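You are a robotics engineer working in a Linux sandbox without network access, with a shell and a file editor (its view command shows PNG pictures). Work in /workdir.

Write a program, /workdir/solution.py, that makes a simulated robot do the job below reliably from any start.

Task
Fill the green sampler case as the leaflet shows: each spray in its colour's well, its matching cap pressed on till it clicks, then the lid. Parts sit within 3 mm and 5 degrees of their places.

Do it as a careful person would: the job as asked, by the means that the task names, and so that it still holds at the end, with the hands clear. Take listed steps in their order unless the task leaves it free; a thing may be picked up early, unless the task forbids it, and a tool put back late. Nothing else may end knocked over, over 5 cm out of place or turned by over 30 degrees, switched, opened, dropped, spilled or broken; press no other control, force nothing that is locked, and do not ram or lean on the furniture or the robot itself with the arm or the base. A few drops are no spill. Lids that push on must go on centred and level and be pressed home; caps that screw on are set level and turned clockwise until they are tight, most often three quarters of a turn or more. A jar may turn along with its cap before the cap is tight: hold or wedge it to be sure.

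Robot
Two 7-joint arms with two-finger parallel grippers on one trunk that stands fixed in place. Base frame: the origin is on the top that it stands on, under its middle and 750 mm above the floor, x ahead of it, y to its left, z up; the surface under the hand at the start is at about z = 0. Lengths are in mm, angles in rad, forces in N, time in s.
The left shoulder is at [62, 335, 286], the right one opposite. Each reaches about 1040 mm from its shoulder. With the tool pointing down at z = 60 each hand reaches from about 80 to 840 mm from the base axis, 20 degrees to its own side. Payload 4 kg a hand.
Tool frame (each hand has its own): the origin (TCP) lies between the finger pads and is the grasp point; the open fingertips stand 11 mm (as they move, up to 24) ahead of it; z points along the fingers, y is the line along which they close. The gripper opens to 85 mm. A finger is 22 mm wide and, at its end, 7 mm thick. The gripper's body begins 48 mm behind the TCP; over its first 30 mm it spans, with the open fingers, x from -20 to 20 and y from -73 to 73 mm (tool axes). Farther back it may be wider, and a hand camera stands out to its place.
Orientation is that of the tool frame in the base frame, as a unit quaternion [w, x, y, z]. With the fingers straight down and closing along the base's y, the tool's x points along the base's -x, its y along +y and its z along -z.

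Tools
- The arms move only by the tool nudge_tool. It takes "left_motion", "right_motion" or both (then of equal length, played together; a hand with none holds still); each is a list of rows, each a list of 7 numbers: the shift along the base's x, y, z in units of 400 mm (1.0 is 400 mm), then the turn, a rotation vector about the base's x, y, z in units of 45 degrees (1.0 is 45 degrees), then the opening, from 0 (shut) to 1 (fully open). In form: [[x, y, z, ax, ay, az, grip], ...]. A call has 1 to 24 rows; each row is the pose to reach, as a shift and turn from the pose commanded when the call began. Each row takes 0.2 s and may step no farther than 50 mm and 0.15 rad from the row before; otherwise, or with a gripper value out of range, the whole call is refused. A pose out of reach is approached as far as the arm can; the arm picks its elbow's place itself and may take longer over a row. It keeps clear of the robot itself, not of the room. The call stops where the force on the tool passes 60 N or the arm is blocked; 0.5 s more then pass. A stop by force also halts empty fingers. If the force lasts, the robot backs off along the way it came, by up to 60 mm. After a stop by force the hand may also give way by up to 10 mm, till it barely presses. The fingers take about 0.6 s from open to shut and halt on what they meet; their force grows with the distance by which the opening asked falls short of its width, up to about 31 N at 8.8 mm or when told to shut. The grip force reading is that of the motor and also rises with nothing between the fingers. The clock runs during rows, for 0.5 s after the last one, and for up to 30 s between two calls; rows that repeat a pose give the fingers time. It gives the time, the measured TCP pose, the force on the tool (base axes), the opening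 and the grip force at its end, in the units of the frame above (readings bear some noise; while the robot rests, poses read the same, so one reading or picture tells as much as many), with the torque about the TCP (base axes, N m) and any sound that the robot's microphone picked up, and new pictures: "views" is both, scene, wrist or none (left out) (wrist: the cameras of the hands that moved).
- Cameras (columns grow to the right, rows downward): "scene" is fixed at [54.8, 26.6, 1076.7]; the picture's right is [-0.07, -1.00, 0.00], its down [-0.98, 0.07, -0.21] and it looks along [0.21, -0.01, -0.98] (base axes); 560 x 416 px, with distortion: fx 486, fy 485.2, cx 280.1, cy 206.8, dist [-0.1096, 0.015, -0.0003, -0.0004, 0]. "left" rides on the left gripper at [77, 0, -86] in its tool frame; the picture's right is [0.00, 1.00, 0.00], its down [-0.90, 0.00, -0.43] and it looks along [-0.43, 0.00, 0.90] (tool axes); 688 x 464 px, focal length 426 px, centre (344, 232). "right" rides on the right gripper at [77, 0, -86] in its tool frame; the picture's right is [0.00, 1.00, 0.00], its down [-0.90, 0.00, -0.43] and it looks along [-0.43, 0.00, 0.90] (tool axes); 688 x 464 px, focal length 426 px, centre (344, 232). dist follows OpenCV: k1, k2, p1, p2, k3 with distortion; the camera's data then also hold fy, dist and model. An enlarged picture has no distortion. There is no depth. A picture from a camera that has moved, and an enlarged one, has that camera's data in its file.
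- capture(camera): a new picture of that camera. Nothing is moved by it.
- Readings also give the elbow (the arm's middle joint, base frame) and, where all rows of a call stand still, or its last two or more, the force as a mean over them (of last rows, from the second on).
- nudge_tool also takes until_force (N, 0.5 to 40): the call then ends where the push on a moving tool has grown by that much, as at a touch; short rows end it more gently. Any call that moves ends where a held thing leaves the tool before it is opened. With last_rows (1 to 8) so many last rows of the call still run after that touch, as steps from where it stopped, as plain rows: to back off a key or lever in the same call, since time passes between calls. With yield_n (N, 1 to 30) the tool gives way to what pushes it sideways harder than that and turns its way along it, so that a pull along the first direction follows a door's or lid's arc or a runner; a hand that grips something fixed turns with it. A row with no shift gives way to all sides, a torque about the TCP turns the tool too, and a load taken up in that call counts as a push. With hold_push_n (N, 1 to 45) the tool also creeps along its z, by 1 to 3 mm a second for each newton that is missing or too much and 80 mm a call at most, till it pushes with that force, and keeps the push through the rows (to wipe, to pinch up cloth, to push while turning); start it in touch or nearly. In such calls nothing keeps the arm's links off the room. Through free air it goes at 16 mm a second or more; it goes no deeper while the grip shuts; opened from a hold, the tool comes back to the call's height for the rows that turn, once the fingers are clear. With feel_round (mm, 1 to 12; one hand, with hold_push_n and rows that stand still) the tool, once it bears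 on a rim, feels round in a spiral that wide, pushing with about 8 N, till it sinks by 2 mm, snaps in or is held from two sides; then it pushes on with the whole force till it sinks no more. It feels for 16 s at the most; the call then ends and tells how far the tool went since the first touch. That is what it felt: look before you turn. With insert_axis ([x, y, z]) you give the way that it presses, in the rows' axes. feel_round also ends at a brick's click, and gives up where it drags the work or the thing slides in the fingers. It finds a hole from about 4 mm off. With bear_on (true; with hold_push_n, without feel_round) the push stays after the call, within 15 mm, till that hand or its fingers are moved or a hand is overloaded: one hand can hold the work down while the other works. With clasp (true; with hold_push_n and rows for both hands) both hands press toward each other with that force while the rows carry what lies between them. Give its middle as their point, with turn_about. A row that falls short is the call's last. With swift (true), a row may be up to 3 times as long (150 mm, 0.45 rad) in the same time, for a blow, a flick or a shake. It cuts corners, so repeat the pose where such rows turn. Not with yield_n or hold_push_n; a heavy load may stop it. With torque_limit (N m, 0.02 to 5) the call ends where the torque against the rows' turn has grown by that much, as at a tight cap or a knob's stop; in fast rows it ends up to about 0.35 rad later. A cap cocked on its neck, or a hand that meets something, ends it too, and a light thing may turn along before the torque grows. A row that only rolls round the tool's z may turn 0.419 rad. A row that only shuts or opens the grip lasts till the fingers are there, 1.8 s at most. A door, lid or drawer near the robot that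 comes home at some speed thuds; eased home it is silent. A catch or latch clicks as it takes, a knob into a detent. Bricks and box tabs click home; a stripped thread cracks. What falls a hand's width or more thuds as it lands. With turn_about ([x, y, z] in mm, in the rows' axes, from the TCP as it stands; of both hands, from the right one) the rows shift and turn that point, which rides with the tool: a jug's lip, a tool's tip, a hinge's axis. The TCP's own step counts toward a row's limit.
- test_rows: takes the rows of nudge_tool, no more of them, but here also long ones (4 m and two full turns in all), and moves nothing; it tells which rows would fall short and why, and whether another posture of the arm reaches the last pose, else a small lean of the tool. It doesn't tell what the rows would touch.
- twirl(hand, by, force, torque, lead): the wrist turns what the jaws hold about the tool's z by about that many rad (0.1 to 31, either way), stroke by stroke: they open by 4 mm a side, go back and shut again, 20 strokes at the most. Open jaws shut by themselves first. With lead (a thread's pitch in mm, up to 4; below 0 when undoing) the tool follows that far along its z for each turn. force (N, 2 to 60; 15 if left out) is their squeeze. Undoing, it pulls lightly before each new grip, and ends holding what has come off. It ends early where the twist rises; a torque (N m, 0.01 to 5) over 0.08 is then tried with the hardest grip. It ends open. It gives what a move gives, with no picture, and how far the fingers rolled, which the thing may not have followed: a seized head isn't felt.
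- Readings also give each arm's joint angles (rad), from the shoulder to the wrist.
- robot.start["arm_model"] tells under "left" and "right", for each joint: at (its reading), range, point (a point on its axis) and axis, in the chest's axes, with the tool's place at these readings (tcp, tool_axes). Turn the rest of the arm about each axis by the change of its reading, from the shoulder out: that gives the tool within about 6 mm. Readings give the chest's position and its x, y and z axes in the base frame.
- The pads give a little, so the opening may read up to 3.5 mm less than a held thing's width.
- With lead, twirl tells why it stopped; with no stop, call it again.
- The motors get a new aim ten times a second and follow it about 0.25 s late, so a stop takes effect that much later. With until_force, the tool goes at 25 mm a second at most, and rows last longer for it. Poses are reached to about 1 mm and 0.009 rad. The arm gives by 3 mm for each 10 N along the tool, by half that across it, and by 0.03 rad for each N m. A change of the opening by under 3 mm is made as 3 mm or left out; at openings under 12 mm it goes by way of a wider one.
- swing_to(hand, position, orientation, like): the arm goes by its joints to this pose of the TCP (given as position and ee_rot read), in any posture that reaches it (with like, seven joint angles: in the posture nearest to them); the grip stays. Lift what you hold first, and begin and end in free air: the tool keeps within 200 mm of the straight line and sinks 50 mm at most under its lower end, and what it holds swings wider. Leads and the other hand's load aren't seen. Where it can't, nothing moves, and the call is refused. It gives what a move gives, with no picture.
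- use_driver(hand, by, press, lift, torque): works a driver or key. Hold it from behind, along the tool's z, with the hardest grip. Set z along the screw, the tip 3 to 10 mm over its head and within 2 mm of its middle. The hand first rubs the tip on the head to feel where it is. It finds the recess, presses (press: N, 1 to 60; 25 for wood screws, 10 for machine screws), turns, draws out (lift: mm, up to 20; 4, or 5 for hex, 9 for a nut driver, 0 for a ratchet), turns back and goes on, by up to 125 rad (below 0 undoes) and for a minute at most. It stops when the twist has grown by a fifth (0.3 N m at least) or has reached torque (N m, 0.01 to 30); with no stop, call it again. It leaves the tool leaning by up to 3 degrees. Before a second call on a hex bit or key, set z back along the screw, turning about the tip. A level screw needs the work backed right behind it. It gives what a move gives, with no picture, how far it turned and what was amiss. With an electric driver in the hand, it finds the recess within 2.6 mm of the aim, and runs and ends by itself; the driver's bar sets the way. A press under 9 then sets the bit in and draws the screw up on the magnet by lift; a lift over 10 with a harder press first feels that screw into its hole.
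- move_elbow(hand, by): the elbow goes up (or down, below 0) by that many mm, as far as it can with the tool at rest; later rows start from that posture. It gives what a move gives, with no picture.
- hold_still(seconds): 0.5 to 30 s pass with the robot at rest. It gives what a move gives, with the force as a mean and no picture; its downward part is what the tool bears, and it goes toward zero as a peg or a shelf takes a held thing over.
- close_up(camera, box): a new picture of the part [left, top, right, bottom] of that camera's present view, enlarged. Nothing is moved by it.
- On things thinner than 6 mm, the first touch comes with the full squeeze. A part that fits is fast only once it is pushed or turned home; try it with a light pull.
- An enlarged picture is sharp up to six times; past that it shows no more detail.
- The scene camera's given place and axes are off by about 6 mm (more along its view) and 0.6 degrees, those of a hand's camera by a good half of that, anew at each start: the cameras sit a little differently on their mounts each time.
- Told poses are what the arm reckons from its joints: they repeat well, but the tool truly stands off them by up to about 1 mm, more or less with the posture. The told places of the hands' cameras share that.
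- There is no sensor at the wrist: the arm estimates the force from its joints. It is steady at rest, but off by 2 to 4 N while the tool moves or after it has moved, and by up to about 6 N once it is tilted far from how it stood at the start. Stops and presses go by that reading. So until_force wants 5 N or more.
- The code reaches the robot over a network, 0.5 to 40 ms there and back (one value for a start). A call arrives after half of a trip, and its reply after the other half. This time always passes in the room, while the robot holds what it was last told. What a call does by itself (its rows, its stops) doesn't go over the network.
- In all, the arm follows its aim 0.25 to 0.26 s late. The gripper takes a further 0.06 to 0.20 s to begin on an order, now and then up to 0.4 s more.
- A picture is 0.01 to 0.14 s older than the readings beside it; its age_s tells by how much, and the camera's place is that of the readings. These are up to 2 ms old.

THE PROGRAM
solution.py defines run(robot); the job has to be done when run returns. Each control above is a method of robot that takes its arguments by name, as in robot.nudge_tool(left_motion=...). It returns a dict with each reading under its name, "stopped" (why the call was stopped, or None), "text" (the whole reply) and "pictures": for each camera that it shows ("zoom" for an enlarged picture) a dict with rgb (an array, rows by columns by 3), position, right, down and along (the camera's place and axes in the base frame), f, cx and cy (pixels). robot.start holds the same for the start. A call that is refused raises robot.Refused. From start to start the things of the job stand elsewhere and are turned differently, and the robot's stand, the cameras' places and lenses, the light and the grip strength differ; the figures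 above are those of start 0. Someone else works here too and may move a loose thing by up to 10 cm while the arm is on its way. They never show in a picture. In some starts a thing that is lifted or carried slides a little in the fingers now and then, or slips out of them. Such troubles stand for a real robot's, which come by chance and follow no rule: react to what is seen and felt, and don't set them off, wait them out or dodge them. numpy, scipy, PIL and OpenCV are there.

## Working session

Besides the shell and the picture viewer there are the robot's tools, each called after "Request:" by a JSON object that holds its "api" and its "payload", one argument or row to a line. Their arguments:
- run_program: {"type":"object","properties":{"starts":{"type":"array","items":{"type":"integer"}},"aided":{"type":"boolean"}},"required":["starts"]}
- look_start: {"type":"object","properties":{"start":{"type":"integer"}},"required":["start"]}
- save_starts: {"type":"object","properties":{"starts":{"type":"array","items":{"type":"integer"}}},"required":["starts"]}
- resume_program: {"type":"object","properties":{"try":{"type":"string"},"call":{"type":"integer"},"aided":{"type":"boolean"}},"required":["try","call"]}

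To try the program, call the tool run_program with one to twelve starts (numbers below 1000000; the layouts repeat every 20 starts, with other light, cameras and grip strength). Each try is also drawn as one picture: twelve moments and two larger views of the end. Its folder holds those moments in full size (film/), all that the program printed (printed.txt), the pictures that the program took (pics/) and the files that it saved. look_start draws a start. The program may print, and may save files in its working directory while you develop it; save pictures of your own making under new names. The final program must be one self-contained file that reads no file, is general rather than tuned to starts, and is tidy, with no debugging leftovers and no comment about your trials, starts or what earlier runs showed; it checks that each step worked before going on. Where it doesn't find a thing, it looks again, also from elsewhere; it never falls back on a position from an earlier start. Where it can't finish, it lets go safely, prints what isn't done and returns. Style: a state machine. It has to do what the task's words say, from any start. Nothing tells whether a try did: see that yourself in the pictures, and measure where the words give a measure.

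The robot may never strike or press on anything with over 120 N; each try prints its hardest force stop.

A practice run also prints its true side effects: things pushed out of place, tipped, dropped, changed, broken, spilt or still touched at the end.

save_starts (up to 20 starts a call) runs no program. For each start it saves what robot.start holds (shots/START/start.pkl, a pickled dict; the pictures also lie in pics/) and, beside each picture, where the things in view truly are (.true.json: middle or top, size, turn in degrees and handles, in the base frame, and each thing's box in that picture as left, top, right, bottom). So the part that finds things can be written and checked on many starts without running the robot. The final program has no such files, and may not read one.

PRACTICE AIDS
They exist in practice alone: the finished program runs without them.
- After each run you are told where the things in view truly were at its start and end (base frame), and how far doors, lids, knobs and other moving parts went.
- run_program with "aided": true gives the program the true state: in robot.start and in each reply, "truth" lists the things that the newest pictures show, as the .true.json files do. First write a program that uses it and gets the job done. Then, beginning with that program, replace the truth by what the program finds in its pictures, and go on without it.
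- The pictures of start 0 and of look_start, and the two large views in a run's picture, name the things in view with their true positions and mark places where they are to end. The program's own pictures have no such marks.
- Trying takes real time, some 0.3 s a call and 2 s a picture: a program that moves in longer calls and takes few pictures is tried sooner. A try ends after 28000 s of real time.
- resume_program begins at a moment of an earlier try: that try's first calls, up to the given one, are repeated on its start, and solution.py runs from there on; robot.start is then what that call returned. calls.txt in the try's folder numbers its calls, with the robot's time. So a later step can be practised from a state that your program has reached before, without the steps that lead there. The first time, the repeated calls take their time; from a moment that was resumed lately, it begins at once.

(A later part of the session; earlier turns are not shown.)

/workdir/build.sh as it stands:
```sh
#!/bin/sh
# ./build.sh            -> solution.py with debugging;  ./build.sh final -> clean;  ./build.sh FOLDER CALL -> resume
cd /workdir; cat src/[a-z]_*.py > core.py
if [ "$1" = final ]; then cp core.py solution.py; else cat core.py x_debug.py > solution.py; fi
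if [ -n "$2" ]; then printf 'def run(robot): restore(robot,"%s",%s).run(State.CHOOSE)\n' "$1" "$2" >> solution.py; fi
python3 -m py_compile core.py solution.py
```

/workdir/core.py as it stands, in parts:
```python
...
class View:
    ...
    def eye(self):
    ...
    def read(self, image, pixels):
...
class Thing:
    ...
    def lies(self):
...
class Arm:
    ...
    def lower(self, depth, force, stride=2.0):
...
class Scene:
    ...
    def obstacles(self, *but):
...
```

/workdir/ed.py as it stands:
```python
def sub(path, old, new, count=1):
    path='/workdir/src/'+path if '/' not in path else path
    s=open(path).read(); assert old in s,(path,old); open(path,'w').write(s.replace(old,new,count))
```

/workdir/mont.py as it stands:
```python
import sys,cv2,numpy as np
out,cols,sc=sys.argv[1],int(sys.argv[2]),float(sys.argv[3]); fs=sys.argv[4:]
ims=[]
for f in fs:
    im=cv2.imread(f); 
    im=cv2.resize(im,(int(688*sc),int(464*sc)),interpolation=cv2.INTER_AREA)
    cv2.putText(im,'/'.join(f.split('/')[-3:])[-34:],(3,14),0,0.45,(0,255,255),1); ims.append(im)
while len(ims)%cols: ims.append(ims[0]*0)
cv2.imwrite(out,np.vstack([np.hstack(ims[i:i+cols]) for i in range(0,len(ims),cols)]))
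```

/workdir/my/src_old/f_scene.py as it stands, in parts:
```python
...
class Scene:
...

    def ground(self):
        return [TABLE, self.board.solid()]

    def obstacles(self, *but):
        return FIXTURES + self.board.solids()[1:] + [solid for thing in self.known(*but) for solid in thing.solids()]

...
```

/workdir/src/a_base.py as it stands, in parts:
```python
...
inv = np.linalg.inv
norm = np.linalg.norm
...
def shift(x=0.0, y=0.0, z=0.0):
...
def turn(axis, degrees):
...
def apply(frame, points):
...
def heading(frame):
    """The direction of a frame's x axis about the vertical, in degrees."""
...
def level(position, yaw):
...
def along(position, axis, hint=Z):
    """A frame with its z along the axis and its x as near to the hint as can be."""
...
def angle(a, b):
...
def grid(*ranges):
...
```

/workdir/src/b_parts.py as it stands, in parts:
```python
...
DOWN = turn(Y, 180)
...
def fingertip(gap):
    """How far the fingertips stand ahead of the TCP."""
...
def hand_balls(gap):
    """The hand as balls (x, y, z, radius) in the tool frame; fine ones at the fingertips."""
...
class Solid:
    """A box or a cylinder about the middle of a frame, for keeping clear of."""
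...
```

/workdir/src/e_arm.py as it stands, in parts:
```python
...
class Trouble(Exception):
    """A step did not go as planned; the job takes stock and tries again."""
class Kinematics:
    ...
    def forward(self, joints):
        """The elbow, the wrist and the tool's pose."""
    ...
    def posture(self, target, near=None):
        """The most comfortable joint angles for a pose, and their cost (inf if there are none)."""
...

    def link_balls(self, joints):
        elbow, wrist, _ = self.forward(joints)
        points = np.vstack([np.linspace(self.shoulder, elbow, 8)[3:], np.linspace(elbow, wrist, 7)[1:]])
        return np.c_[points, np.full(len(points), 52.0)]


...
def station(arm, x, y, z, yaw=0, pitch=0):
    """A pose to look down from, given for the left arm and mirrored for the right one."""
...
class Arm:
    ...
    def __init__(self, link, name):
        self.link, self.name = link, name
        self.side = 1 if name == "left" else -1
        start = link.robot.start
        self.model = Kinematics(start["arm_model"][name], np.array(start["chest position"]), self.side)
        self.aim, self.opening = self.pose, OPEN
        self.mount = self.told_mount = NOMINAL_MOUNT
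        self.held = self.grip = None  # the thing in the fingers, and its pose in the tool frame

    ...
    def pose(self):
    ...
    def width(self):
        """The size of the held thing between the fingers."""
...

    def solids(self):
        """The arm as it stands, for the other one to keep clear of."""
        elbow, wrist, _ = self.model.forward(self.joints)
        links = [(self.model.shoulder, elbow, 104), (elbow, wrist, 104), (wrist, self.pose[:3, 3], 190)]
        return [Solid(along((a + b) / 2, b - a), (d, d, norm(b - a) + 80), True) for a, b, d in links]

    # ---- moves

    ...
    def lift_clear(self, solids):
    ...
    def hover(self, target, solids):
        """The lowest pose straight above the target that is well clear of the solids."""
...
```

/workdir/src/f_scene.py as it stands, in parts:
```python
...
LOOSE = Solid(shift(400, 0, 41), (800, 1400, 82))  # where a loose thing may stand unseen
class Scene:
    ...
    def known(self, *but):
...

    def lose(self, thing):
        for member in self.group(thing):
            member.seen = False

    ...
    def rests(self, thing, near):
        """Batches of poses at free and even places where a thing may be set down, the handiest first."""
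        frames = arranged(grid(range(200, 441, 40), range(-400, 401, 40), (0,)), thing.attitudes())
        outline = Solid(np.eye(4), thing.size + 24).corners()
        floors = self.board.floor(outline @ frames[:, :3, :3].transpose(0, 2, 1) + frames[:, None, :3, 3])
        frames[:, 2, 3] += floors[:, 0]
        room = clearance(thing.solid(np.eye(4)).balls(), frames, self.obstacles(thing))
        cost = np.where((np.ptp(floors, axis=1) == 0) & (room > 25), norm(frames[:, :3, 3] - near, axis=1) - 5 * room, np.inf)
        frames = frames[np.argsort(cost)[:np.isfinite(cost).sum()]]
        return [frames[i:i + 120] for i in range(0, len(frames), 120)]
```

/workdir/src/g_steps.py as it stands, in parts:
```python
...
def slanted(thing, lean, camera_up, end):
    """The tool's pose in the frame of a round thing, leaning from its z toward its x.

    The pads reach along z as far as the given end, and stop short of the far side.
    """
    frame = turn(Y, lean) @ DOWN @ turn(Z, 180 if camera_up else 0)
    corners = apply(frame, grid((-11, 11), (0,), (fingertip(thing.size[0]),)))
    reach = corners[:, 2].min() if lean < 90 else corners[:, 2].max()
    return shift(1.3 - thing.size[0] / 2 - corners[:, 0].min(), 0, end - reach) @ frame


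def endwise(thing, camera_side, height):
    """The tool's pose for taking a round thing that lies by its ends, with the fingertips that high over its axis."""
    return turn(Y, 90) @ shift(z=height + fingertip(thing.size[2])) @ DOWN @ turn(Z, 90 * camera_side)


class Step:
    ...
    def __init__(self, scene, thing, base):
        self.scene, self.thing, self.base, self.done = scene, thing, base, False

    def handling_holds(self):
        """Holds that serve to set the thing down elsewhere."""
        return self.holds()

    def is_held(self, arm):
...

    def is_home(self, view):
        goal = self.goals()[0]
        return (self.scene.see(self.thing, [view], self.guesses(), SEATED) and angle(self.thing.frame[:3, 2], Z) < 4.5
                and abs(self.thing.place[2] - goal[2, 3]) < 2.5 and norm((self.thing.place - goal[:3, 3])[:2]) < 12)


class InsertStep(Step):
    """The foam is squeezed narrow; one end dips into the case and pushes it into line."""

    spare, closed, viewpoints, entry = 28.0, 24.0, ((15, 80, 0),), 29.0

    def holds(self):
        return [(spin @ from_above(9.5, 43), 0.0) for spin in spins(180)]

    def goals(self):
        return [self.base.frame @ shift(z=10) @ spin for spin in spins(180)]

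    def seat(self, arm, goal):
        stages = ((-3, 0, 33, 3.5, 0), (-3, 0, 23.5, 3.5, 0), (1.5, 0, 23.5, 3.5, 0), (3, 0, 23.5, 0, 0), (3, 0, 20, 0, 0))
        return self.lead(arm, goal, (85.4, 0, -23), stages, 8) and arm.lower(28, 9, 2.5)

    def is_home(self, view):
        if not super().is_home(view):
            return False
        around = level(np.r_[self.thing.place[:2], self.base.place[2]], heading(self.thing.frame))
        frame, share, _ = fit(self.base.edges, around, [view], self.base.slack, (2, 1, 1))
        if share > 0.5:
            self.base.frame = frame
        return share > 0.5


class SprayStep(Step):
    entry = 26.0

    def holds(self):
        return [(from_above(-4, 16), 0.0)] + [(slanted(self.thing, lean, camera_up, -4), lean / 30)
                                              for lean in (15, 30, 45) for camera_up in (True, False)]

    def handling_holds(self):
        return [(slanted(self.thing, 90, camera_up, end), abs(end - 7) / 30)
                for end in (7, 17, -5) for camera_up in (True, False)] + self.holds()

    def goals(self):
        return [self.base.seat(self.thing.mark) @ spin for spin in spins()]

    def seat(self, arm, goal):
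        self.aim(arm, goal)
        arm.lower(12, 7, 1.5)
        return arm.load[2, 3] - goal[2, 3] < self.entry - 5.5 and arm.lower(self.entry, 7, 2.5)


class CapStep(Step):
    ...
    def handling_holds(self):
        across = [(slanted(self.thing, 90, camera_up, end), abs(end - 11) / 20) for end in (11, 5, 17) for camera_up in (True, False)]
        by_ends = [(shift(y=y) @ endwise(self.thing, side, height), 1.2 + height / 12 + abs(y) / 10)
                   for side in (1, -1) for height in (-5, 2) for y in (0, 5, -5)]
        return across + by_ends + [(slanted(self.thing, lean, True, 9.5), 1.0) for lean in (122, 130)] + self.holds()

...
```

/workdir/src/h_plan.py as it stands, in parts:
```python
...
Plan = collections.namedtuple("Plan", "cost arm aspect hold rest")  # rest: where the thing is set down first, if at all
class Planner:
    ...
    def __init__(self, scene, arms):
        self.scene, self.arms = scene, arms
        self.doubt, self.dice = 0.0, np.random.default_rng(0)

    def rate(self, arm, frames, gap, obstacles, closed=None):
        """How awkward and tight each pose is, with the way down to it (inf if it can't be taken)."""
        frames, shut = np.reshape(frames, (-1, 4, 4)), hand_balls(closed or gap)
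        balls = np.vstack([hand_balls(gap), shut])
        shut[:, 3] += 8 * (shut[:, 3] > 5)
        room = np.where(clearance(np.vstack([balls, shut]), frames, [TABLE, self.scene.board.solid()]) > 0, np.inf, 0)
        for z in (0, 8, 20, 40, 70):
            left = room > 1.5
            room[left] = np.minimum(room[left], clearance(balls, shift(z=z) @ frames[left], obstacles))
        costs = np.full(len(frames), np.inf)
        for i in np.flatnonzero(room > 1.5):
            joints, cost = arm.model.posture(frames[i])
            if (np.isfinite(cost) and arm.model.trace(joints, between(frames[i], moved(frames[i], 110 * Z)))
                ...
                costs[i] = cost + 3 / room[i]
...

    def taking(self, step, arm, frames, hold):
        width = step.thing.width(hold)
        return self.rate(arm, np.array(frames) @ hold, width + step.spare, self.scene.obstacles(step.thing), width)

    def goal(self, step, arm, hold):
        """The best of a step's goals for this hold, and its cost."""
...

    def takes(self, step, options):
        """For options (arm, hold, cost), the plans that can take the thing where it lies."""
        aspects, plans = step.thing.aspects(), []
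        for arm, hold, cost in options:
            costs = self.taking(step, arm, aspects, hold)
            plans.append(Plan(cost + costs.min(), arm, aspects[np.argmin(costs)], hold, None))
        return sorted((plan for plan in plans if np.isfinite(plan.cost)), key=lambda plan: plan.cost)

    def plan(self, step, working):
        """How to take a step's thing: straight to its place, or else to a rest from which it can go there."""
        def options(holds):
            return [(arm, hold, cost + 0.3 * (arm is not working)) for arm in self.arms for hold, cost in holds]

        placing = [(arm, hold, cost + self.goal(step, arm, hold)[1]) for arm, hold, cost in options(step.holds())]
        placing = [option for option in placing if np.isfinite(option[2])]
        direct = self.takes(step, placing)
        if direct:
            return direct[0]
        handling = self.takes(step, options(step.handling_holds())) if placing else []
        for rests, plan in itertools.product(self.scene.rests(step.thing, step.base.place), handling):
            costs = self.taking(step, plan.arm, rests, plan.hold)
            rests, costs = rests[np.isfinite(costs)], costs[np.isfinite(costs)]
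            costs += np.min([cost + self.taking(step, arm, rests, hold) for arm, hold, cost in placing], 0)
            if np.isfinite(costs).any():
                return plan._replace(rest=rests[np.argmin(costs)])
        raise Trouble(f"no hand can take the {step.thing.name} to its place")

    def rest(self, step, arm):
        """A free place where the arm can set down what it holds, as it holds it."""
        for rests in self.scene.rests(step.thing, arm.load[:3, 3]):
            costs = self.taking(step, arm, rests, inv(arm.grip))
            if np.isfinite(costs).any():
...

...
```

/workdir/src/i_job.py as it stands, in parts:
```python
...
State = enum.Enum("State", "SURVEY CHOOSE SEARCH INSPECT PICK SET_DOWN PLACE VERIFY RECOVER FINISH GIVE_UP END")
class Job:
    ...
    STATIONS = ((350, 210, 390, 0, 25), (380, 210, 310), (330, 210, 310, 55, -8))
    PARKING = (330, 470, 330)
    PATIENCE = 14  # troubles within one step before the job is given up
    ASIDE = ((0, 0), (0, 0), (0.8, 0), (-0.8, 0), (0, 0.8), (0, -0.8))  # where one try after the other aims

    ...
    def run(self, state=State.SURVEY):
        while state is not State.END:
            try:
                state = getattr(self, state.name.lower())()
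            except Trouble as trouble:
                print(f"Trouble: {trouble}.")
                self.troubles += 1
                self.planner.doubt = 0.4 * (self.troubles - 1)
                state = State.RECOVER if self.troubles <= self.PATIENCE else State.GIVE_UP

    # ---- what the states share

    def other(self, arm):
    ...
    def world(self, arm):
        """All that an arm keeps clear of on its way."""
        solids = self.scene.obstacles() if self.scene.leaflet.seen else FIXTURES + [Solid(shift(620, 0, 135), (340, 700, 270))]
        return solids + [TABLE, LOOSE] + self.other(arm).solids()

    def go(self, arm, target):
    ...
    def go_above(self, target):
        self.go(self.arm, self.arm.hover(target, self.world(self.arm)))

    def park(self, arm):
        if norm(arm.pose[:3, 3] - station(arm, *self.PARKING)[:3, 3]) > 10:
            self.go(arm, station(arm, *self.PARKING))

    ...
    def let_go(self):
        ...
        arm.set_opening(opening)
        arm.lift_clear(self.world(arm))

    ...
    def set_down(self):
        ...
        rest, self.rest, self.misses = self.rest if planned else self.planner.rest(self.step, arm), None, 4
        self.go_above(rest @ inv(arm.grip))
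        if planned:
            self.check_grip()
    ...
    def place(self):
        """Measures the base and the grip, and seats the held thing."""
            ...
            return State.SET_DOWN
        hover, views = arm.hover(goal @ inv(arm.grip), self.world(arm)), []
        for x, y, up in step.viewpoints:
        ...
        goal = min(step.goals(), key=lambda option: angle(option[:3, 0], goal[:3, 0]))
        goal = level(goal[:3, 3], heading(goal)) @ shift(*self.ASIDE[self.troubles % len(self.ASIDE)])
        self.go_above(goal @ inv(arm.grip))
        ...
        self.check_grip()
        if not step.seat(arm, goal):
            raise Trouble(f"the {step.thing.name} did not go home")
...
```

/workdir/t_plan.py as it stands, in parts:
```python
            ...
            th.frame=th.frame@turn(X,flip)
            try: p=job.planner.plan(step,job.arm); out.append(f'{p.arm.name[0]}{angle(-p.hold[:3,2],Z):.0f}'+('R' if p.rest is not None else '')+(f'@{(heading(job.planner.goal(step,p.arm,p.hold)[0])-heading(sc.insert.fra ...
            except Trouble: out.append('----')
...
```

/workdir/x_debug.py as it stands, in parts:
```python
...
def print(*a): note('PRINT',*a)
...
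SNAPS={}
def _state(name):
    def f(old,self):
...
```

View /workdir/runs/032_start5/pics/000_scene.png

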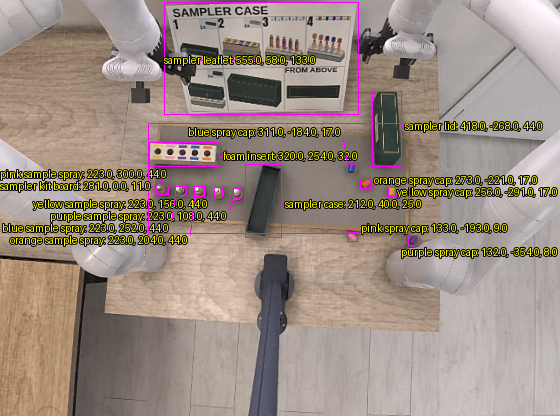

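```bash
cd /workdir && python3 - <<'E'
from ed import sub
sub('g_steps.py','''    The pads reach along z as far as the given end, and stop short of the far side.
    """
    frame = turn(Y, lean) @ DOWN @ turn(Z, 180 if camera_up else 0)
    corners = apply(frame, grid((-11, 11), (0,), (fingertip(thing.size[0]),)))
    reach = corners[:, 2].min() if lean < 90 else corners[:, 2].max()
    return shift(1.3 - thing.size[0] / 2 - corners[:, 0].min(), 0, end - reach) @ frame
''','''    The pads reach down its z as far as the given end, and stop short of the far side.
    """
    frame = turn(Y, lean) @ DOWN @ turn(Z, 180 if camera_up else 0)
    corners = apply(frame, grid((-11, 11), (0,), (fingertip(thing.size[0]),)))
    return shift(1.3 - thing.size[0] / 2 - corners[:, 0].min(), 0, end - corners[:, 2].min()) @ frame
''')
sub('g_steps.py','''def endwise(thing, camera_side, height):
    """The tool's pose for taking a round thing that lies by its ends, with the fingertips that high over its axis."""
    return turn(Y, 90) @ shift(z=height + fingertip(thing.size[2])) @ DOWN @ turn(Z, 90 * camera_side)
''','''def endwise(thing, lean, aside, height):
    """The tool's pose for taking a round thing by its ends, with the fingertips that far short of its axis."""
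    return turn(Z, lean) @ turn(Y, 90) @ shift(0, aside, height + fingertip(thing.size[2])) @ DOWN @ turn(Z, 90)


def either_way(holds):
    """The holds on a round thing, and the same with its ends swapped."""
    return [(flip @ hold, cost) for hold, cost in holds for flip in (np.eye(4), turn(X, 180))]
''')
sub('g_steps.py','''        """Holds that serve to set the thing down elsewhere."""
        return self.holds()
''','''        """Holds that serve to set the thing down so that it can be taken to its place."""
        return self.holds()

    def clearing_holds(self):
        """Holds that serve to get the thing out of a tight spot."""
        return [(hold @ shift(z=-3) @ turn(Y, lean), abs(lean) / 30) for hold, _ in self.holds() for lean in (15, -15, 30, -30)]
''')
sub('g_steps.py','''        return [(slanted(self.thing, 90, camera_up, end), abs(end - 7) / 30)
                for end in (7, 17, -5) for camera_up in (True, False)] + self.holds()
''','''        return [(slanted(self.thing, 90, camera_up, -15), 0.0) for camera_up in (True, False)] + self.holds()

    def clearing_holds(self):
        return either_way((slanted(self.thing, lean, camera_up, end), abs(end + 13) / 20)
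                          for lean in (0, 20, 50, 70, 90) for camera_up in (True, False) for end in (-28, -13, 0))
''')
s=open('src/g_steps.py').read()
a=s.index('        across = ['); b=s.index('    def goals(self):\n        return [level(self.base.crown')
s=s[:a]+'''        return either_way([(slanted(self.thing, 90, camera_up, -11), 0.0) for camera_up in (True, False)]
                          + [(slanted(self.thing, lean, True, -9.5), 1.0) for lean in (58, 50)])

    def clearing_holds(self):
        across = [(slanted(self.thing, lean, camera_up, end), abs(end + 12) / 10) for lean in (0, 25, 50, 70, 90)
                  for camera_up in (True, False) for end in (-14.5, -9.5, -4.5, -0.5)]
        by_ends = [(endwise(self.thing, lean, aside, height), 1.2 + height / 12 + abs(aside) / 10)
                   for lean in (0, 20, -20, 40, -40) for aside in (0, 5, -5) for height in (-5, -1, 2)]
        return either_way(across + by_ends)

'''+s[b:]
open('src/g_steps.py','w').write(s)

sub('e_arm.py','''    def solids(self):
        """The arm as it stands, for the other one to keep clear of."""
        elbow, wrist, _ = self.model.forward(self.joints)
        links = [(self.model.shoulder, elbow, 104), (elbow, wrist, 104), (wrist, self.pose[:3, 3], 190)]
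        return [Solid(along((a + b) / 2, b - a), (d, d, norm(b - a) + 80), True) for a, b, d in links]

''','')
sub('e_arm.py','''    def link_balls(self, joints):''','''    def solids(self, joints):
        """The arm in a posture, for the other one to keep clear of."""
        elbow, wrist, tool = self.forward(joints)
        links = [(self.shoulder, elbow, 104), (elbow, wrist, 104), (wrist, tool[:3, 3], 190)]
        return [Solid(along((a + b) / 2, b - a), (d, d, norm(b - a) + 80), True) for a, b, d in links]

    def link_balls(self, joints):''')
sub('e_arm.py','''        self.held = self.grip = None''','''        self.parking = station(self, 330, 470, 330)
        self.held = self.grip = None''')
sub('i_job.py','''self.other(arm).solids()''','''other.model.solids(other.joints)''')
sub('i_job.py','''        solids = self.scene.obstacles() if self.scene.leaflet.seen''','''        other = self.other(arm)
        solids = self.scene.obstacles() if self.scene.leaflet.seen''')
sub('i_job.py','''    PARKING = (330, 470, 330)
''','')
sub('i_job.py','''        if norm(arm.pose[:3, 3] - station(arm, *self.PARKING)[:3, 3]) > 10:
            self.go(arm, station(arm, *self.PARKING))''','''        if norm(arm.pose[:3, 3] - arm.parking[:3, 3]) > 10:
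            self.go(arm, arm.parking)''')
sub('h_plan.py','''        self.doubt, self.dice =''','''        self.idle = {arm: other.model.solids(other.model.posture(other.parking)[0]) for arm, other in zip(arms, arms[::-1])}
        self.doubt, self.dice =''')
sub('h_plan.py','''        balls = np.vstack([hand_balls(gap), shut])
''','''        balls, obstacles = np.vstack([hand_balls(gap), shut]), obstacles + self.idle[arm]
''')
s=open('src/h_plan.py').read()
a=s.index('    def takes('); b=s.index('    def rest(')
s=s[:a]+'''    def takes(self, step, options):
        """For options (arm, hold, cost), the plans that can take the thing where it lies."""
        aspects, plans = np.array(step.thing.aspects()), []
        for (arm, _), alike in itertools.groupby(options, lambda option: (option[0], step.thing.width(option[1]))):
            _, holds, extras = zip(*alike)
            costs = self.taking(step, arm, aspects, np.array(holds)[:, None]).reshape(len(holds), -1)
            plans += [Plan(extra + row.min(), arm, aspects[np.argmin(row)], hold, None) for hold, extra, row in zip(holds, extras, costs)]
        return sorted((plan for plan in plans if np.isfinite(plan.cost)), key=lambda plan: plan.cost)

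    def plan(self, step, working):
        """How to take a step's thing: straight to its place, else to a rest from which it can go there, else into the open."""
        def options(holds):
            return [(arm, hold, cost + 0.3 * (arm is not working)) for arm in self.arms for hold, cost in holds]

        placing = [(arm, hold, cost + self.goal(step, arm, hold)[1]) for arm, hold, cost in options(step.holds())]
        placing = [option for option in placing if np.isfinite(option[2])]
        if not placing:
            raise Trouble(f"no hand reaches the place of the {step.thing.name}")
        for plan in self.takes(step, placing):
            return plan
        batches = self.scene.rests(step.thing, step.base.place)
        for holds, stranded in ((step.handling_holds, np.inf), (step.clearing_holds, 6.0)):
            for rests, plan in itertools.product(batches, self.takes(step, options(holds()))[:8]):
                costs = self.taking(step, plan.arm, rests, plan.hold)
                rests, costs = rests[np.isfinite(costs)], costs[np.isfinite(costs)]
                costs += np.minimum(np.min([cost + self.taking(step, arm, rests, hold) for arm, hold, cost in placing], 0), stranded)
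                if np.isfinite(costs).any():
                    return plan._replace(rest=rests[np.argmin(costs)])
        raise Trouble(f"no hand can take the {step.thing.name}")

'''+s[b:]
s=s.replace('''        width = step.thing.width(hold)
        return self.rate(arm, np.array(frames) @ hold,''','''        width = step.thing.width(np.reshape(hold, (-1, 4, 4))[0])
        return self.rate(arm, frames @ hold,''')
open('src/h_plan.py','w').write(s)
sub('/workdir/t_plan.py',"""f'{p.arm.name[0]}{angle(-p.hold[:3,2],Z):.0f}'+""","""f'{p.arm.name[0]}{angle(-p.hold[:3,2],Z):.0f}'+'e'*int(abs(p.hold[2,1])>.7)+""")
E
./build.sh && (python3 t_plan.py 0 1 2 3 4 5 6 7 8 9 > /tmp/a.txt & python3 t_plan.py 11 12 13 14 15 16 17 18 19 > /tmp/b.txt; wait; cat /tmp/a.txt /tmp/b.txt)
```

```text
0: l0 l15 l15 l15 l15 l15 l52@220/l90R r35@0/r25@0 r52@280/r122R r130R/r35@0 l90R/l42@0 l0 21
1: l0 r0 r0 l15 r0 r0 l90R/l90R l90R/r35@0 l90R/l52@80 r90eR/r90eR r42@20/l90R l0 24
2: l0 l15 l15 l15 l15 l15 l90R/r25@160 l70R/l110R l90eR/l90eR l42@0/l90R r90eR/r90eR r0 26
3: l0 r0 r0 l15 r0 r0 l90eR/l90eR r90eR/r90eR r35@0/r35@0 r35@0/r25@0 l90R/l90R r0 23
4: l0 r0 l15 l15 r0 r0 r42@180/l90R l52@80/r35@0 l122R/l58R l42@280/l90R r122R/r35@0 r0 20
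5: l0 r0 r0 l15 r0 r0 l90R/l90R l90R/l90R r130R/r50R l42@80/l90R l90R/l90R r0 23
6: l0 l15 l30 l0 l15 l15 l90eR/l90eR r90R/r35@0 r130R/r42@80 l42@0/r52@80 r130R/r50R r0 24
7: l0 l15 l15 l15 l15 l15 l42@210/r90R l42@0/l90R l90R/l90R l90R/r35@0 l90R/l52@30 r0 23
8: l0 r0 r0 l15 r0 r0 r52@240/r52@240 l90R/l90R l25@0/l155R r35@0/l90R l90R/l52@350 r0 23
9: l0 l15 l15 l15 l15 l15 l52@210/l90R l90R/r35@0 r52@280/l90R l35@0/r25@0 l42@30/l90R l0 21
11: l0 r0 r0 l15 r0 r0 l90R/l90R l90R/l90R r0R/r130R r122R/r35@0 r52@20/l90R l0 28
12: l0 r0 l15 l15 l15 l15 l42@160/l42@160 r35@0/l90R l90R/l90R r90R/r90R l90eR/l90eR r0 26
13: l0 r0 l30 l15 l30 l15 l42@210/l90R l90eR/l90eR r90R/l42@0 l122R/l42@80 r42@300/l90R r0 24
14: l0 l15 l15 l15 l15 l15 l52@180/r42@130 r42@280/r122R l25@0/l155R r90eR/r90eR l90R/l52@20 r0 23
15: l0 r0 r0 l15 r0 r0 r52@200/l90R l90R/l90R l90R/l90R l52@280/l90R l25@180/r130R r0 24
16: l0 r0 l30 l15 r0 l15 l52@220/r42@180 l42@80/l90R r122R/r58R r35@280/r25@350 r90eR/r90eR r0 20
17: l0 l15 l15 l15 l30 r0 r42@180/l90R r90R/r35@0 l42@80/r90R r130R/r50R r35@310/r35@310 r0 21
18: l0 l15 l15 l15 l30 l15 l42@200/l90R l42@0/r35@0 r35@0/l90R l90eR/l90eR r42@310/r35@320 r0 22
19: l0 r0 l30 l15 l30 l15 l52@130/r35@200 l90R/l90R l52@280/r35@0 l90R/l90R l42@330/r42@30 r0 22
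```

Request:
{"api": "run_program", "payload": {
  "starts": [1],
  "aided": true
}}

```text
start 1: the program ran to its end; ended at 666 s after 386 calls; force stops 0; side effects: none; picture: runs/033_start1/film.png
truly, at the start (base frame, mm): sampler case middle [327.0, 53.0, 25.0], turned 136.0 degrees; foam insert middle [323.0, 314.0, 32.0], turned -112.0 degrees; sampler lid middle [362.0, -226.0, 44.0], turned -90.0 degrees; yellow sample spray middle [222.0, 165.0, 44.0], turned -90.0 degrees; pink sample spray middle [223.0, 309.0, 44.0], turned -90.0 degrees; purple sample spray middle [222.0, 117.0, 44.0], turned -90.0 degrees; blue sample spray middle [223.0, 261.0, 44.0], turned -90.0 degrees; orange sample spray middle [222.0, 213.0, 44.0], turned -90.0 degrees; yellow spray cap middle [259.0, -172.0, 18.0], turned -153.0 degrees; pink spray cap middle [215.0, -320.0, 18.0], turned -19.0 degrees; purple spray cap middle [117.0, -125.0, 8.0], turned -145.0 degrees; blue spray cap middle [284.0, -344.0, 8.0], turned -93.0 degrees; orange spray cap middle [166.0, -224.0, 18.0], turned -152.0 degrees; sampler leaflet middle [561.0, 56.0, 133.0], turned -86.0 degrees; sampler kit board middle [280.0, 9.0, 11.0], turned -90.0 degrees
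truly, at the end (base frame, mm): sampler case middle [327.0, 49.0, 25.0], turned 135.0 degrees; foam insert middle [440.0, -400.0, 23.0], turned 60.0 degrees; sampler lid middle [362.0, -226.0, 44.0], turned -90.0 degrees; yellow sample spray middle [222.0, 165.0, 44.0], turned -90.0 degrees; pink sample spray middle [223.0, 309.0, 44.0], turned -90.0 degrees; purple sample spray middle [222.0, 117.0, 44.0], turned -90.0 degrees; blue sample spray middle [223.0, 261.0, 44.0], turned -90.0 degrees; orange sample spray middle [223.0, 213.0, 44.0], turned -90.0 degrees; yellow spray cap middle [258.0, -170.0, 17.0], turned 118.0 degrees; pink spray cap middle [216.0, -318.0, 17.0], turned 69.0 degrees; purple spray cap middle [117.0, -125.0, 8.0], turned -145.0 degrees; blue spray cap middle [284.0, -344.0, 8.0], turned -93.0 degrees; orange spray cap middle [165.0, -222.0, 17.0], turned 118.0 degrees
```

```bash
cd /workdir && cut -c1-190 runs/033_start1/log.txt | head -90
```

```text
0 SURVEY insert #0
41 PICK insert #20
41   plan left lean 0 1.16  cpu 0
60   see insert 1.39 [ 0.3 -0.1  1.2  0.2  1.  -0.1] err [ 0.6  0.4 -0.7] k000
64   see insert 1.39 [ 0.   0.2  0.2  0.1 -0.   0. ] err [ 0.6  0.6 -0.5] k001
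70   grip 0.97 234 [-0.6 -0.   0.3  0.1  0.2 -0.1] 28.00 err [ 1.2 -0.3 -1. ] k002
70 PLACE insert #32
75   see case 1.43 [ 3.1 -2.8 -0.  -0.  -0.1 -0.1] err [ 2.6 -2.5 -1.3] k003
80   grip 1.00 235 [-0.  -0.   0.   0.1 -0.   0. ] 28.00 err [ 0.4 -0.2 -0.3] k004
88   felt 9 h 0.71
88   seat True [3.2 0.8 0.7 0.1 0.1 0.1] [-1.7  3.2 -2.1]
88   grip 0.99 232 [-0.  -0.  -0.1  0.1 -0.1  0.1] 28.00 err [-0.3 -0.8 -0.5] k005
90 VERIFY insert #42
90   see insert 1.41 [ 0.7  0.5 -0.2 -0.   0.  -0. ] err [-0.6 -0.3 -0.7] k006
90 PRINT Trouble: the insert is not in its place.
90 RECOVER insert #43
92 PICK insert #45
92   plan left lean 0 0.84  cpu 0
94   see insert 1.41 [-0.   0.1  0.3  0.1 -0.   0. ] err [-0.6 -0.3 -0.5] k007
99   see insert 1.39 [ 0.3 -0.1 -0.  -0.1 -0.  -0. ] err [-0.3 -0.4 -0.5] k008
103   grip 1.00 244 [ 0.3 -0.1  0.3  0.1 -0.3  0.1] 28.00 err [ 0.6 -0.5 -1.3] k009
103 PLACE insert #54
105   see case 1.43 [-2.8  2.4 -0.1 -0.  -0.   0. ] err [-0.2 -0.2 -1.5] k010
110   grip 0.99 244 [-0.  -0.   0.   0.1 -0.   0. ] 28.00 err [ 0.5 -0.9 -0.5] k011
118   felt 9 h 0.85
118   seat True [ 3.4  0.3  0.9 -0.2 -0.1 -0.2] [-3.6  3.7  1.5]
118   grip 0.99 244 [ 0.1 -0.  -0.1  0.1  0.   0. ] 28.00 err [ 0.2 -1.1 -0.5] k012
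121 VERIFY insert #64
121   see insert 1.35 [-0.2  0.2 -0.2 -0.2  0.1  0.1] err [-0.1 -0.9 -0.7] k013
121 PRINT Trouble: the insert is not in its place.
121 RECOVER insert #65
123 PICK insert #67
123   plan left lean 0 1.03  cpu 0
125   see insert 1.41 [ 0.1 -0.1  0.1  0.   0.   0. ] err [ 0.  -1.  -0.6] k014
130   see insert 1.39 [ 0.  -0.2  0.2 -0.  -0.   0. ] err [ 0.1 -1.1 -0.3] k015
136   grip 0.99 240 [ 0.7 -0.1  0.2  0.1 -0.1  0.1] 27.60 err [-0.3 -0.7 -0.7] k016
136 PLACE insert #78
149   see case 1.46 [-3.3  1.9  0.   0.   0.  -0.2] err [-0.4 -0.3 -1.4] k017
154   grip 0.96 240 [ 0.  -0.1 -0.   0.1  0.  -0. ] 27.60 err [-0.  -0.8 -0.3] k018
161   felt 9 h 0.89
161   seat True [ 3.1 -0.6  0.9  0.2 -0.1 -0.2] [-2.5  3.   0.1]
161   grip 0.96 240 [-0.1 -0.   0.   0.1 -0.1  0. ] 27.60 err [-0.  -0.5 -0.6] k019
164 VERIFY insert #90
164   see insert 1.41 [-0.1  0.6 -0.2 -0.2  0.2  0. ] err [-0.1  0.1 -0.8] k020
164 PRINT Trouble: the insert is not in its place.
164 RECOVER insert #91
166 PICK insert #93
166   plan left lean 0 1.05  cpu 0
174   see insert 1.41 [ 0.4 -0.5  0.1  0.2  0.1 -0. ] err [ 0.3 -0.4 -0.7] k021
178   see insert 1.38 [ 0.3 -0.   0.1 -0.  -0.1 -0. ] err [ 0.6 -0.4 -0.5] k022
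184   grip 0.95 244 [ 0.4  0.   0.1  0.  -0.2  0.2] 27.60 err [ 0.7 -0.7 -0.7] k023
184 PLACE insert #105
195   see case 1.45 [ 2.  -2.5 -0.1  0.   0.1 -0.2] err [-0.4  0.2 -1.5] k024
200   grip 0.98 244 [-0.  0.  0. -0. -0. -0.] 27.60 err [ 0.1 -0.  -0.8] k025
208   felt 9 h 1.19
208   seat True [ 2.8  0.6  1.2 -0.1  0.  -0.1] [-3.3  4.7  1.1]
208   grip 0.95 244 [ 0. -0. -0. -0.  0. -0.] 27.60 err [-0.3 -0.8 -0.3] k026
211 VERIFY insert #117
211   see insert 1.40 [ 0.1  0.6 -0.4 -0.4  0.1  0. ] err [-0.2 -0.3 -0.7] k027
211 PRINT Trouble: the insert is not in its place.
211 RECOVER insert #118
213 PICK insert #120
213   plan left lean 0 2.03  cpu 0
220   see insert 1.41 [ 0.5 -0.5  0.1  0.3 -0.  -0. ] err [ 0.3 -0.8 -0.6] k028
224   see insert 1.39 [ 0.1  0.2  0.3 -0.1 -0.1  0. ] err [ 0.5 -0.6 -0.4] k029
229   grip 0.98 241 [ 0.5 -0.1  0.4  0.1 -0.2  0.1] 28.00 err [ 0.4 -0.7 -1.2] k030
229 PLACE insert #130
231   see case 1.42 [-0.7  1.2  0.3 -0.  -0.  -0. ] err [ 0.9 -0.6 -1.2] k031
236   grip 1.00 240 [-0.  -0.   0.   0.1 -0.   0. ] 28.00 err [ 0.4 -0.7 -0.5] k032
244   felt 9 h 0.46
244   seat True [ 2.5  0.5  0.5  0.2  0.1 -0.1] [-2.4  2.6 -0.9]
244   grip 0.99 240 [ 0.  -0.  -0.   0.1 -0.2  0. ] 28.00 err [ 0.2 -0.7 -0.7] k033
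247 VERIFY insert #140
247   see insert 1.41 [ 0.4  0.3 -0.1  0.  -0.2 -0.1] err [ 0.5 -0.5 -0.8] k034
247 PRINT Trouble: the insert is not in its place.
247 RECOVER insert #141
249 PICK insert #143
249   plan left lean 0 1.29  cpu 0
251   see insert 1.41 [-0.1 -0.   0.1 -0.  -0.   0. ] err [ 0.5 -0.5 -0.7] k035
255   see insert 1.39 [ 0.2  0.2  0.4 -0.  -0.1  0. ] err [ 0.7 -0.3 -0.2] k036
262   grip 0.95 244 [ 0.5 -0.   1.1  0.1 -0.5  0.2] 28.00 err [-0.1 -0.2 -0.7] k037
262 PLACE insert #154
273   see case 1.47 [-3.   1.7 -0.1  0.   0.1  0.1] err [-0.1  0.1 -1.2] k038
278   grip 0.97 244 [ 0.6 -0.1 -0.7  0.2  0.6 -0. ] 27.60 err [-0.  -0.2 -1. ] k039
285   felt 9 h 1.07
285   seat True [ 3.8 -0.1  1.1 -0.  -0.  -0.4] [-2.5  2.3 -0.9]
285   grip 0.97 244 [ 0.  -0.  -0.   0.1 -0.  -0. ] 27.60 err [-0.  -0.2 -0.1] k040
288 VERIFY insert #166
288   see insert 1.41 [ 0.1  0.9 -0.6 -0.1 -0.   0.2] err [ 0.1 -0.3 -0.7] k041
288 PRINT Trouble: the insert is not in its place.
```

```bash
cd /workdir && grep -E "PRINT|STOP|heard|real|SET_DOWN|SEARCH|GIVE|UNSEEN" runs/033_start1/log.txt | cut -c1-170 | tail -22; python3 mont.py my/m.png 2 1 runs/033_start1/k003_see.jpg runs/033_start1/k006_see.jpg
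```

```text
90 PRINT Trouble: the insert is not in its place.
121 PRINT Trouble: the insert is not in its place.
164 PRINT Trouble: the insert is not in its place.
211 PRINT Trouble: the insert is not in its place.
247 PRINT Trouble: the insert is not in its place.
288 PRINT Trouble: the insert is not in its place.
324 PRINT Trouble: the insert is not in its place.
364 PRINT Trouble: the insert is not in its place.
401 PRINT Trouble: the insert is not in its place.
439 PRINT Trouble: the insert stuck on its way home.
459 PRINT Trouble: the insert is not in its place.
503 PRINT Trouble: the insert is not in its place.
546 PRINT Trouble: the insert is not in its place.
601 PRINT Trouble: the insert is not in its place.
637 PRINT Trouble: swing_to was refused: it found no way there; nothing moved.
637 GIVE_UP insert #375
637 real time 912.04
637 SET_DOWN insert #375
666 PRINT Not in place: insert, yellow spray, pink spray, purple spray, blue spray, orange spray, yellow cap, pink cap, purple cap, blue cap, orange cap, lid.
```

View /workdir/my/m.png

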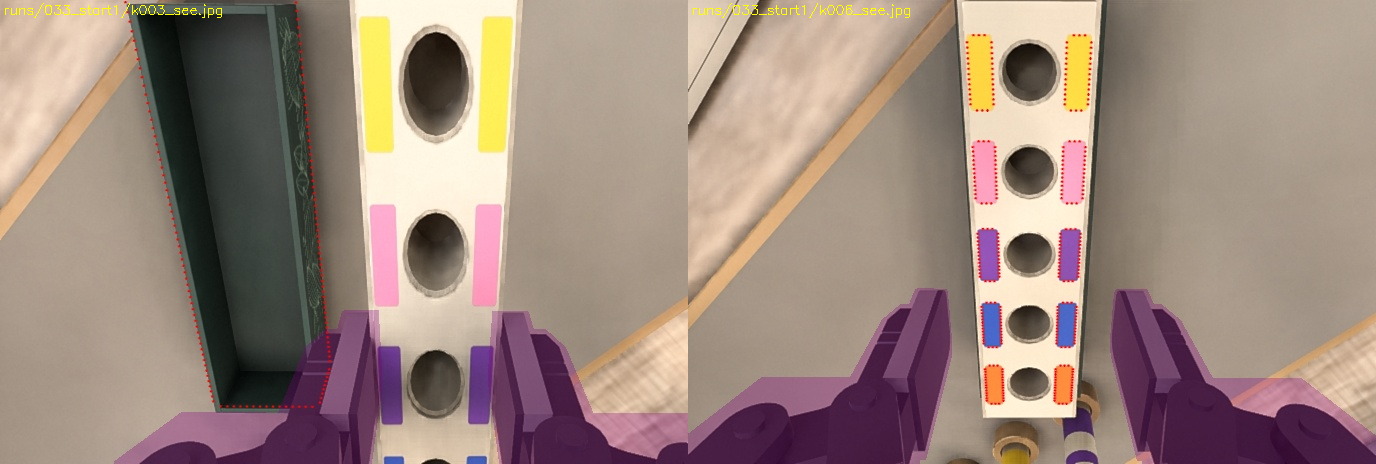

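```bash
cd /workdir && python3 - <<'E'
from ed import sub
sub('g_steps.py','((15, 80, 0),), 29.0','((30, 85, 35),), 29.0')
s=open('src/g_steps.py').read()
a=s.index('    def is_home(self, view):\n        if not super()'); b=s.index('\n\nclass SprayStep')
s=s[:a]+'''    def is_home(self, view):
        """From now on the case is found by the insert, which hides it."""
        home = super().is_home(view)
        if home:
            self.base.frame = level(self.thing.place - 10 * Z, heading(self.thing.frame))
        return home
'''+s[b:]
s=s.replace("goal[2, 3]) < 2.5 and","goal[2, 3]) < 2.2 and")
open('src/g_steps.py','w').write(s)
sub('f_scene.py','range(-400, 401, 40)','range(-360, 401, 40)')
sub('f_scene.py','- 5 * room','- 4 * room')
sub('i_job.py','self.ASIDE[self.troubles % len(self.ASIDE)]','self.ASIDE[step.tries % len(self.ASIDE)]')
sub('i_job.py','''        if not step.seat(arm, goal):''','''        step.tries += 1
        if not step.seat(arm, goal):''')
sub('i_job.py','''((0, 0), (0, 0), (0.8, 0)''','''((0, 0), (0, 0), (0.8, 0)''')
sub('g_steps.py','self.base, self.done = scene, thing, base, False','self.base, self.done, self.tries = scene, thing, base, False, 0')
sub('i_job.py','''        self.go_above(rest @ inv(arm.grip))
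''','''        self.troubles += 1
        self.go_above(rest @ inv(arm.grip))
''')
sub('i_job.py','''        while state is not State.END:
            try:
                state = getattr(self, state.name.lower())()
            except Trouble as trouble:
                print(f"Trouble: {trouble}.")
                self.troubles += 1
                self.planner.doubt = 0.4 * (self.troubles - 1)
                state = State.RECOVER if self.troubles <= self.PATIENCE else State.GIVE_UP
''','''        while state is not State.END:
            try:
                state = getattr(self, state.name.lower())()
            except Trouble as trouble:
                print(f"Trouble: {trouble}.")
                self.troubles += 1
                self.planner.doubt = 0.4 * (self.troubles - 1)
                state = State.RECOVER
            if self.troubles > self.PATIENCE and state is not State.END:
                state = State.GIVE_UP
''')
E
sed -i 's/^def _state(name):/Job.PATIENCE=5\ndef _state(name):/' x_debug.py; ./build.sh
```

```text
(no output)
```

Request:
{"api": "run_program", "payload": {
  "starts": [1,3],
  "aided": true
}}

```text
start 1: the program ran to its end; ended at 167 s after 83 calls; force stops 0; side effects: none; picture: runs/034_start1/film.png
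truly, at the start (base frame, mm): sampler case middle [327.0, 53.0, 25.0], turned 136.0 degrees; foam insert middle [323.0, 314.0, 32.0], turned -112.0 degrees; sampler lid middle [362.0, -226.0, 44.0], turned -90.0 degrees; yellow sample spray middle [222.0, 165.0, 44.0], turned -90.0 degrees; pink sample spray middle [223.0, 309.0, 44.0], turned -90.0 degrees; purple sample spray middle [222.0, 117.0, 44.0], turned -90.0 degrees; blue sample spray middle [223.0, 261.0, 44.0], turned -90.0 degrees; orange sample spray middle [222.0, 213.0, 44.0], turned -90.0 degrees; yellow spray cap middle [259.0, -172.0, 18.0], turned -153.0 degrees; pink spray cap middle [215.0, -320.0, 18.0], turned -19.0 degrees; purple spray cap middle [117.0, -125.0, 8.0], turned -145.0 degrees; blue spray cap middle [284.0, -344.0, 8.0], turned -93.0 degrees; orange spray cap middle [166.0, -224.0, 18.0], turned -152.0 degrees; sampler leaflet middle [561.0, 56.0, 133.0], turned -86.0 degrees; sampler kit board middle [280.0, 9.0, 11.0], turned -90.0 degrees
truly, at the end (base frame, mm): sampler case middle [329.0, 52.0, 25.0], turned 136.0 degrees; foam insert middle [329.0, 52.0, 35.0], turned -44.0 degrees; sampler lid middle [362.0, -226.0, 44.0], turned -90.0 degrees; yellow sample spray middle [283.0, 96.0, 67.0], turned 144.0 degrees; pink sample spray middle [223.0, 309.0, 44.0], turned -90.0 degrees; purple sample spray middle [222.0, 117.0, 44.0], turned -90.0 degrees; blue sample spray middle [223.0, 261.0, 44.0], turned -90.0 degrees; orange sample spray middle [222.0, 213.0, 44.0], turned -90.0 degrees; yellow spray cap middle [258.0, -170.0, 17.0], turned 118.0 degrees; pink spray cap middle [216.0, -318.0, 17.0], turned 69.0 degrees; purple spray cap middle [117.0, -125.0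, 8.0], turned -145.0 degrees; blue spray cap middle [284.0, -344.0, 8.0], turned -93.0 degrees; orange spray cap middle [165.0, -222.0, 17.0], turned 118.0 degrees

start 3: the program ran to its end; ended at 169 s after 81 calls; force stops 0; side effects: none; picture: runs/034_start3/film.png
truly, at the start (base frame, mm): sampler case middle [298.0, -45.0, 25.0], turned -134.0 degrees; foam insert middle [398.0, 310.0, 32.0], turned -67.0 degrees; sampler lid middle [364.0, -235.0, 44.0], turned -90.0 degrees; yellow sample spray middle [223.0, 156.0, 44.0], turned -90.0 degrees; pink sample spray middle [223.0, 300.0, 44.0], turned -90.0 degrees; purple sample spray middle [223.0, 108.0, 44.0], turned -90.0 degrees; blue sample spray middle [223.0, 252.0, 44.0], turned -90.0 degrees; orange sample spray middle [223.0, 204.0, 44.0], turned -90.0 degrees; pink spray cap middle [428.0, -292.0, 9.0], turned -79.0 degrees; orange spray cap middle [283.0, -212.0, 18.0], turned -60.0 degrees; sampler leaflet middle [572.0, -37.0, 133.0], turned -94.0 degrees; sampler kit board middle [281.0, 0.0, 11.0], turned -90.0 degrees
truly, at the end (base frame, mm): sampler case middle [297.0, -46.0, 25.0], turned -134.0 degrees; foam insert middle [296.0, -46.0, 35.0], turned -134.0 degrees; sampler lid middle [364.0, -235.0, 44.0], turned -90.0 degrees; yellow sample spray middle [340.0, 1.0, 67.0], turned -36.0 degrees; pink sample spray middle [223.0, 300.0, 44.0], turned -90.0 degrees; purple sample spray middle [223.0, 108.0, 44.0], turned -90.0 degrees; blue sample spray middle [223.0, 252.0, 44.0], turned -90.0 degrees; orange sample spray middle [223.0, 204.0, 44.0], turned -90.0 degrees; yellow spray cap middle [132.0, -182.0, 9.0], turned -61.0 degrees; pink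 spray cap middle [428.0, -292.0, 9.0], turned -79.0 degrees; purple spray cap middle [228.0, -282.0, 17.0], turned -167.0 degrees; blue spray cap middle [148.0, -364.0, 9.0], turned 62.0 degrees; orange spray cap middle [281.0, -213.0, 17.0], turned -151.0 degrees
```

```bash
cd /workdir; cut -c1-150 runs/034_start1/log.txt | sed -n 12,130p
```

```text
89   grip 0.96 240 [-0.1 -0.   0.   0.  -0.2 -0. ] 28.00 err [ 0.4 -1.  -0.7] k005
92 VERIFY insert #41
92   see insert 1.41 [-0.5  0.3  0.1  0.   0.1  0. ] err [-0.1 -0.7 -0.5] k006
92 PICK yellow spray #42
92   plan right lean 0 1.28  cpu 2
108   see yellow spray 1.20 [ 0.1  0.5  0.  -0.6 -0.2  0.2] err [ 0.5  0.8 -0.3] k007
112   see yellow spray 1.23 [-0.2 -0.4 -0.2 -0.2  0.1 -0. ] err [ 0.3  0.4 -0.5] k008
116   grip 0.97 130 [-0.  -0.   0.  -0.5  0.  -0. ] 16.00 err [ 0.6 -0.4 -0.3] k009
116 PLACE yellow spray #55
122   see insert 1.37 [-0.3 -0.  -0.2 -0.4  0.5  0.1] err [-0.4 -0.7 -0.8] k010
126   grip 0.96 129 [ 0.1 -0.  -0.1  0.2  0.   0. ] 16.00 err [ 0.5  0.1 -1. ] k011
133   felt 7 h -1.87
133   seat True [ 0.4 -0.4 -1.9  0.2 -0.  -0.1] [ 0.1 -0.2  1.5]
133   grip 0.86 132 [-0.1 -0.   0.3  0.1  0.3  0. ] 16.00 err [-0.4  0.3 -1. ] k012
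136 VERIFY yellow spray #67
136   see yellow spray 1.14 [-0.1 -0.6  2.2  0.5  0.2 -0. ] err [-0.5 -0.3 -0.8] k013
136 PICK pink spray #68
136   plan right lean 0 1.39  cpu 1
136 PRINT Trouble: a pose is out of the right arm's reach.
136 RECOVER pink spray #68
140 PICK pink spray #70
140   plan right lean 0 1.39  cpu 1
140 PRINT Trouble: a pose is out of the right arm's reach.
140 RECOVER pink spray #70
143 PICK pink spray #72
143   plan right lean 0 1.62  cpu 1
143 PRINT Trouble: a pose is out of the right arm's reach.
143 RECOVER pink spray #72
146 PICK pink spray #74
146   plan right lean 0 1.90  cpu 1
146 PRINT Trouble: a pose is out of the right arm's reach.
146 RECOVER pink spray #74
149 PICK pink spray #76
149   plan right lean 0 1.67  cpu 1
149 PRINT Trouble: a pose is out of the right arm's reach.
149 RECOVER pink spray #76
153 PICK pink spray #78
153   plan right lean 0 2.16  cpu 1
153 PRINT Trouble: a pose is out of the right arm's reach.
153 GIVE_UP pink spray #78
153 real time 189.75
167 PRINT Not in place: pink spray, purple spray, blue spray, orange spray, yellow cap, pink cap, purple cap, blue cap, orange cap, lid.
```

```bash
cd /workdir && grep -E "PRINT|STOP|real|UNSEEN|plan" runs/034_start3/log.txt | cut -c1-150 | head -6; python3 - <<'E'
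from ed import sub
sub('e_arm.py','''    def solids(self, joints):''','''    def solids(self, joints, margin=0.0):''')
sub('e_arm.py','''(d, d, norm(b - a) + 80), True)''','''np.add((d, d, norm(b - a) + 80), 2 * margin), True)''')
sub('h_plan.py','other.model.posture(other.parking)[0])','other.model.posture(other.parking)[0], 15)')
sub('f_scene.py','''    def lose(self''','''    def ground(self):
        """What a hand has to be above to move freely."""
        return [LOOSE] + [solid for thing in self.known(self.leaflet) for solid in thing.solids()]

    def lose(self''')
s=open('src/i_job.py').read()
s=s.replace('hover(target, self.world(self.arm))','hover(target, self.scene.ground())').replace('lift_clear(self.world(arm))','lift_clear(self.scene.ground())').replace('inv(arm.grip), self.world(arm)), []','inv(arm.grip), self.scene.ground()), []')
open('src/i_job.py','w').write(s)
E
grep -n "self.world" src/i_job.py; ./build.sh
```

```text
43   plan left lean 0 0.25  cpu 0
91   plan right lean 0 1.02  cpu 2
143   plan right lean 0 1.17  cpu 1
143 PRINT Trouble: a pose is out of the right arm's reach.
147   plan right lean 0 1.17  cpu 1
147 PRINT Trouble: a pose is out of the right arm's reach.
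50:        arm.travel(target, self.world(arm))
```

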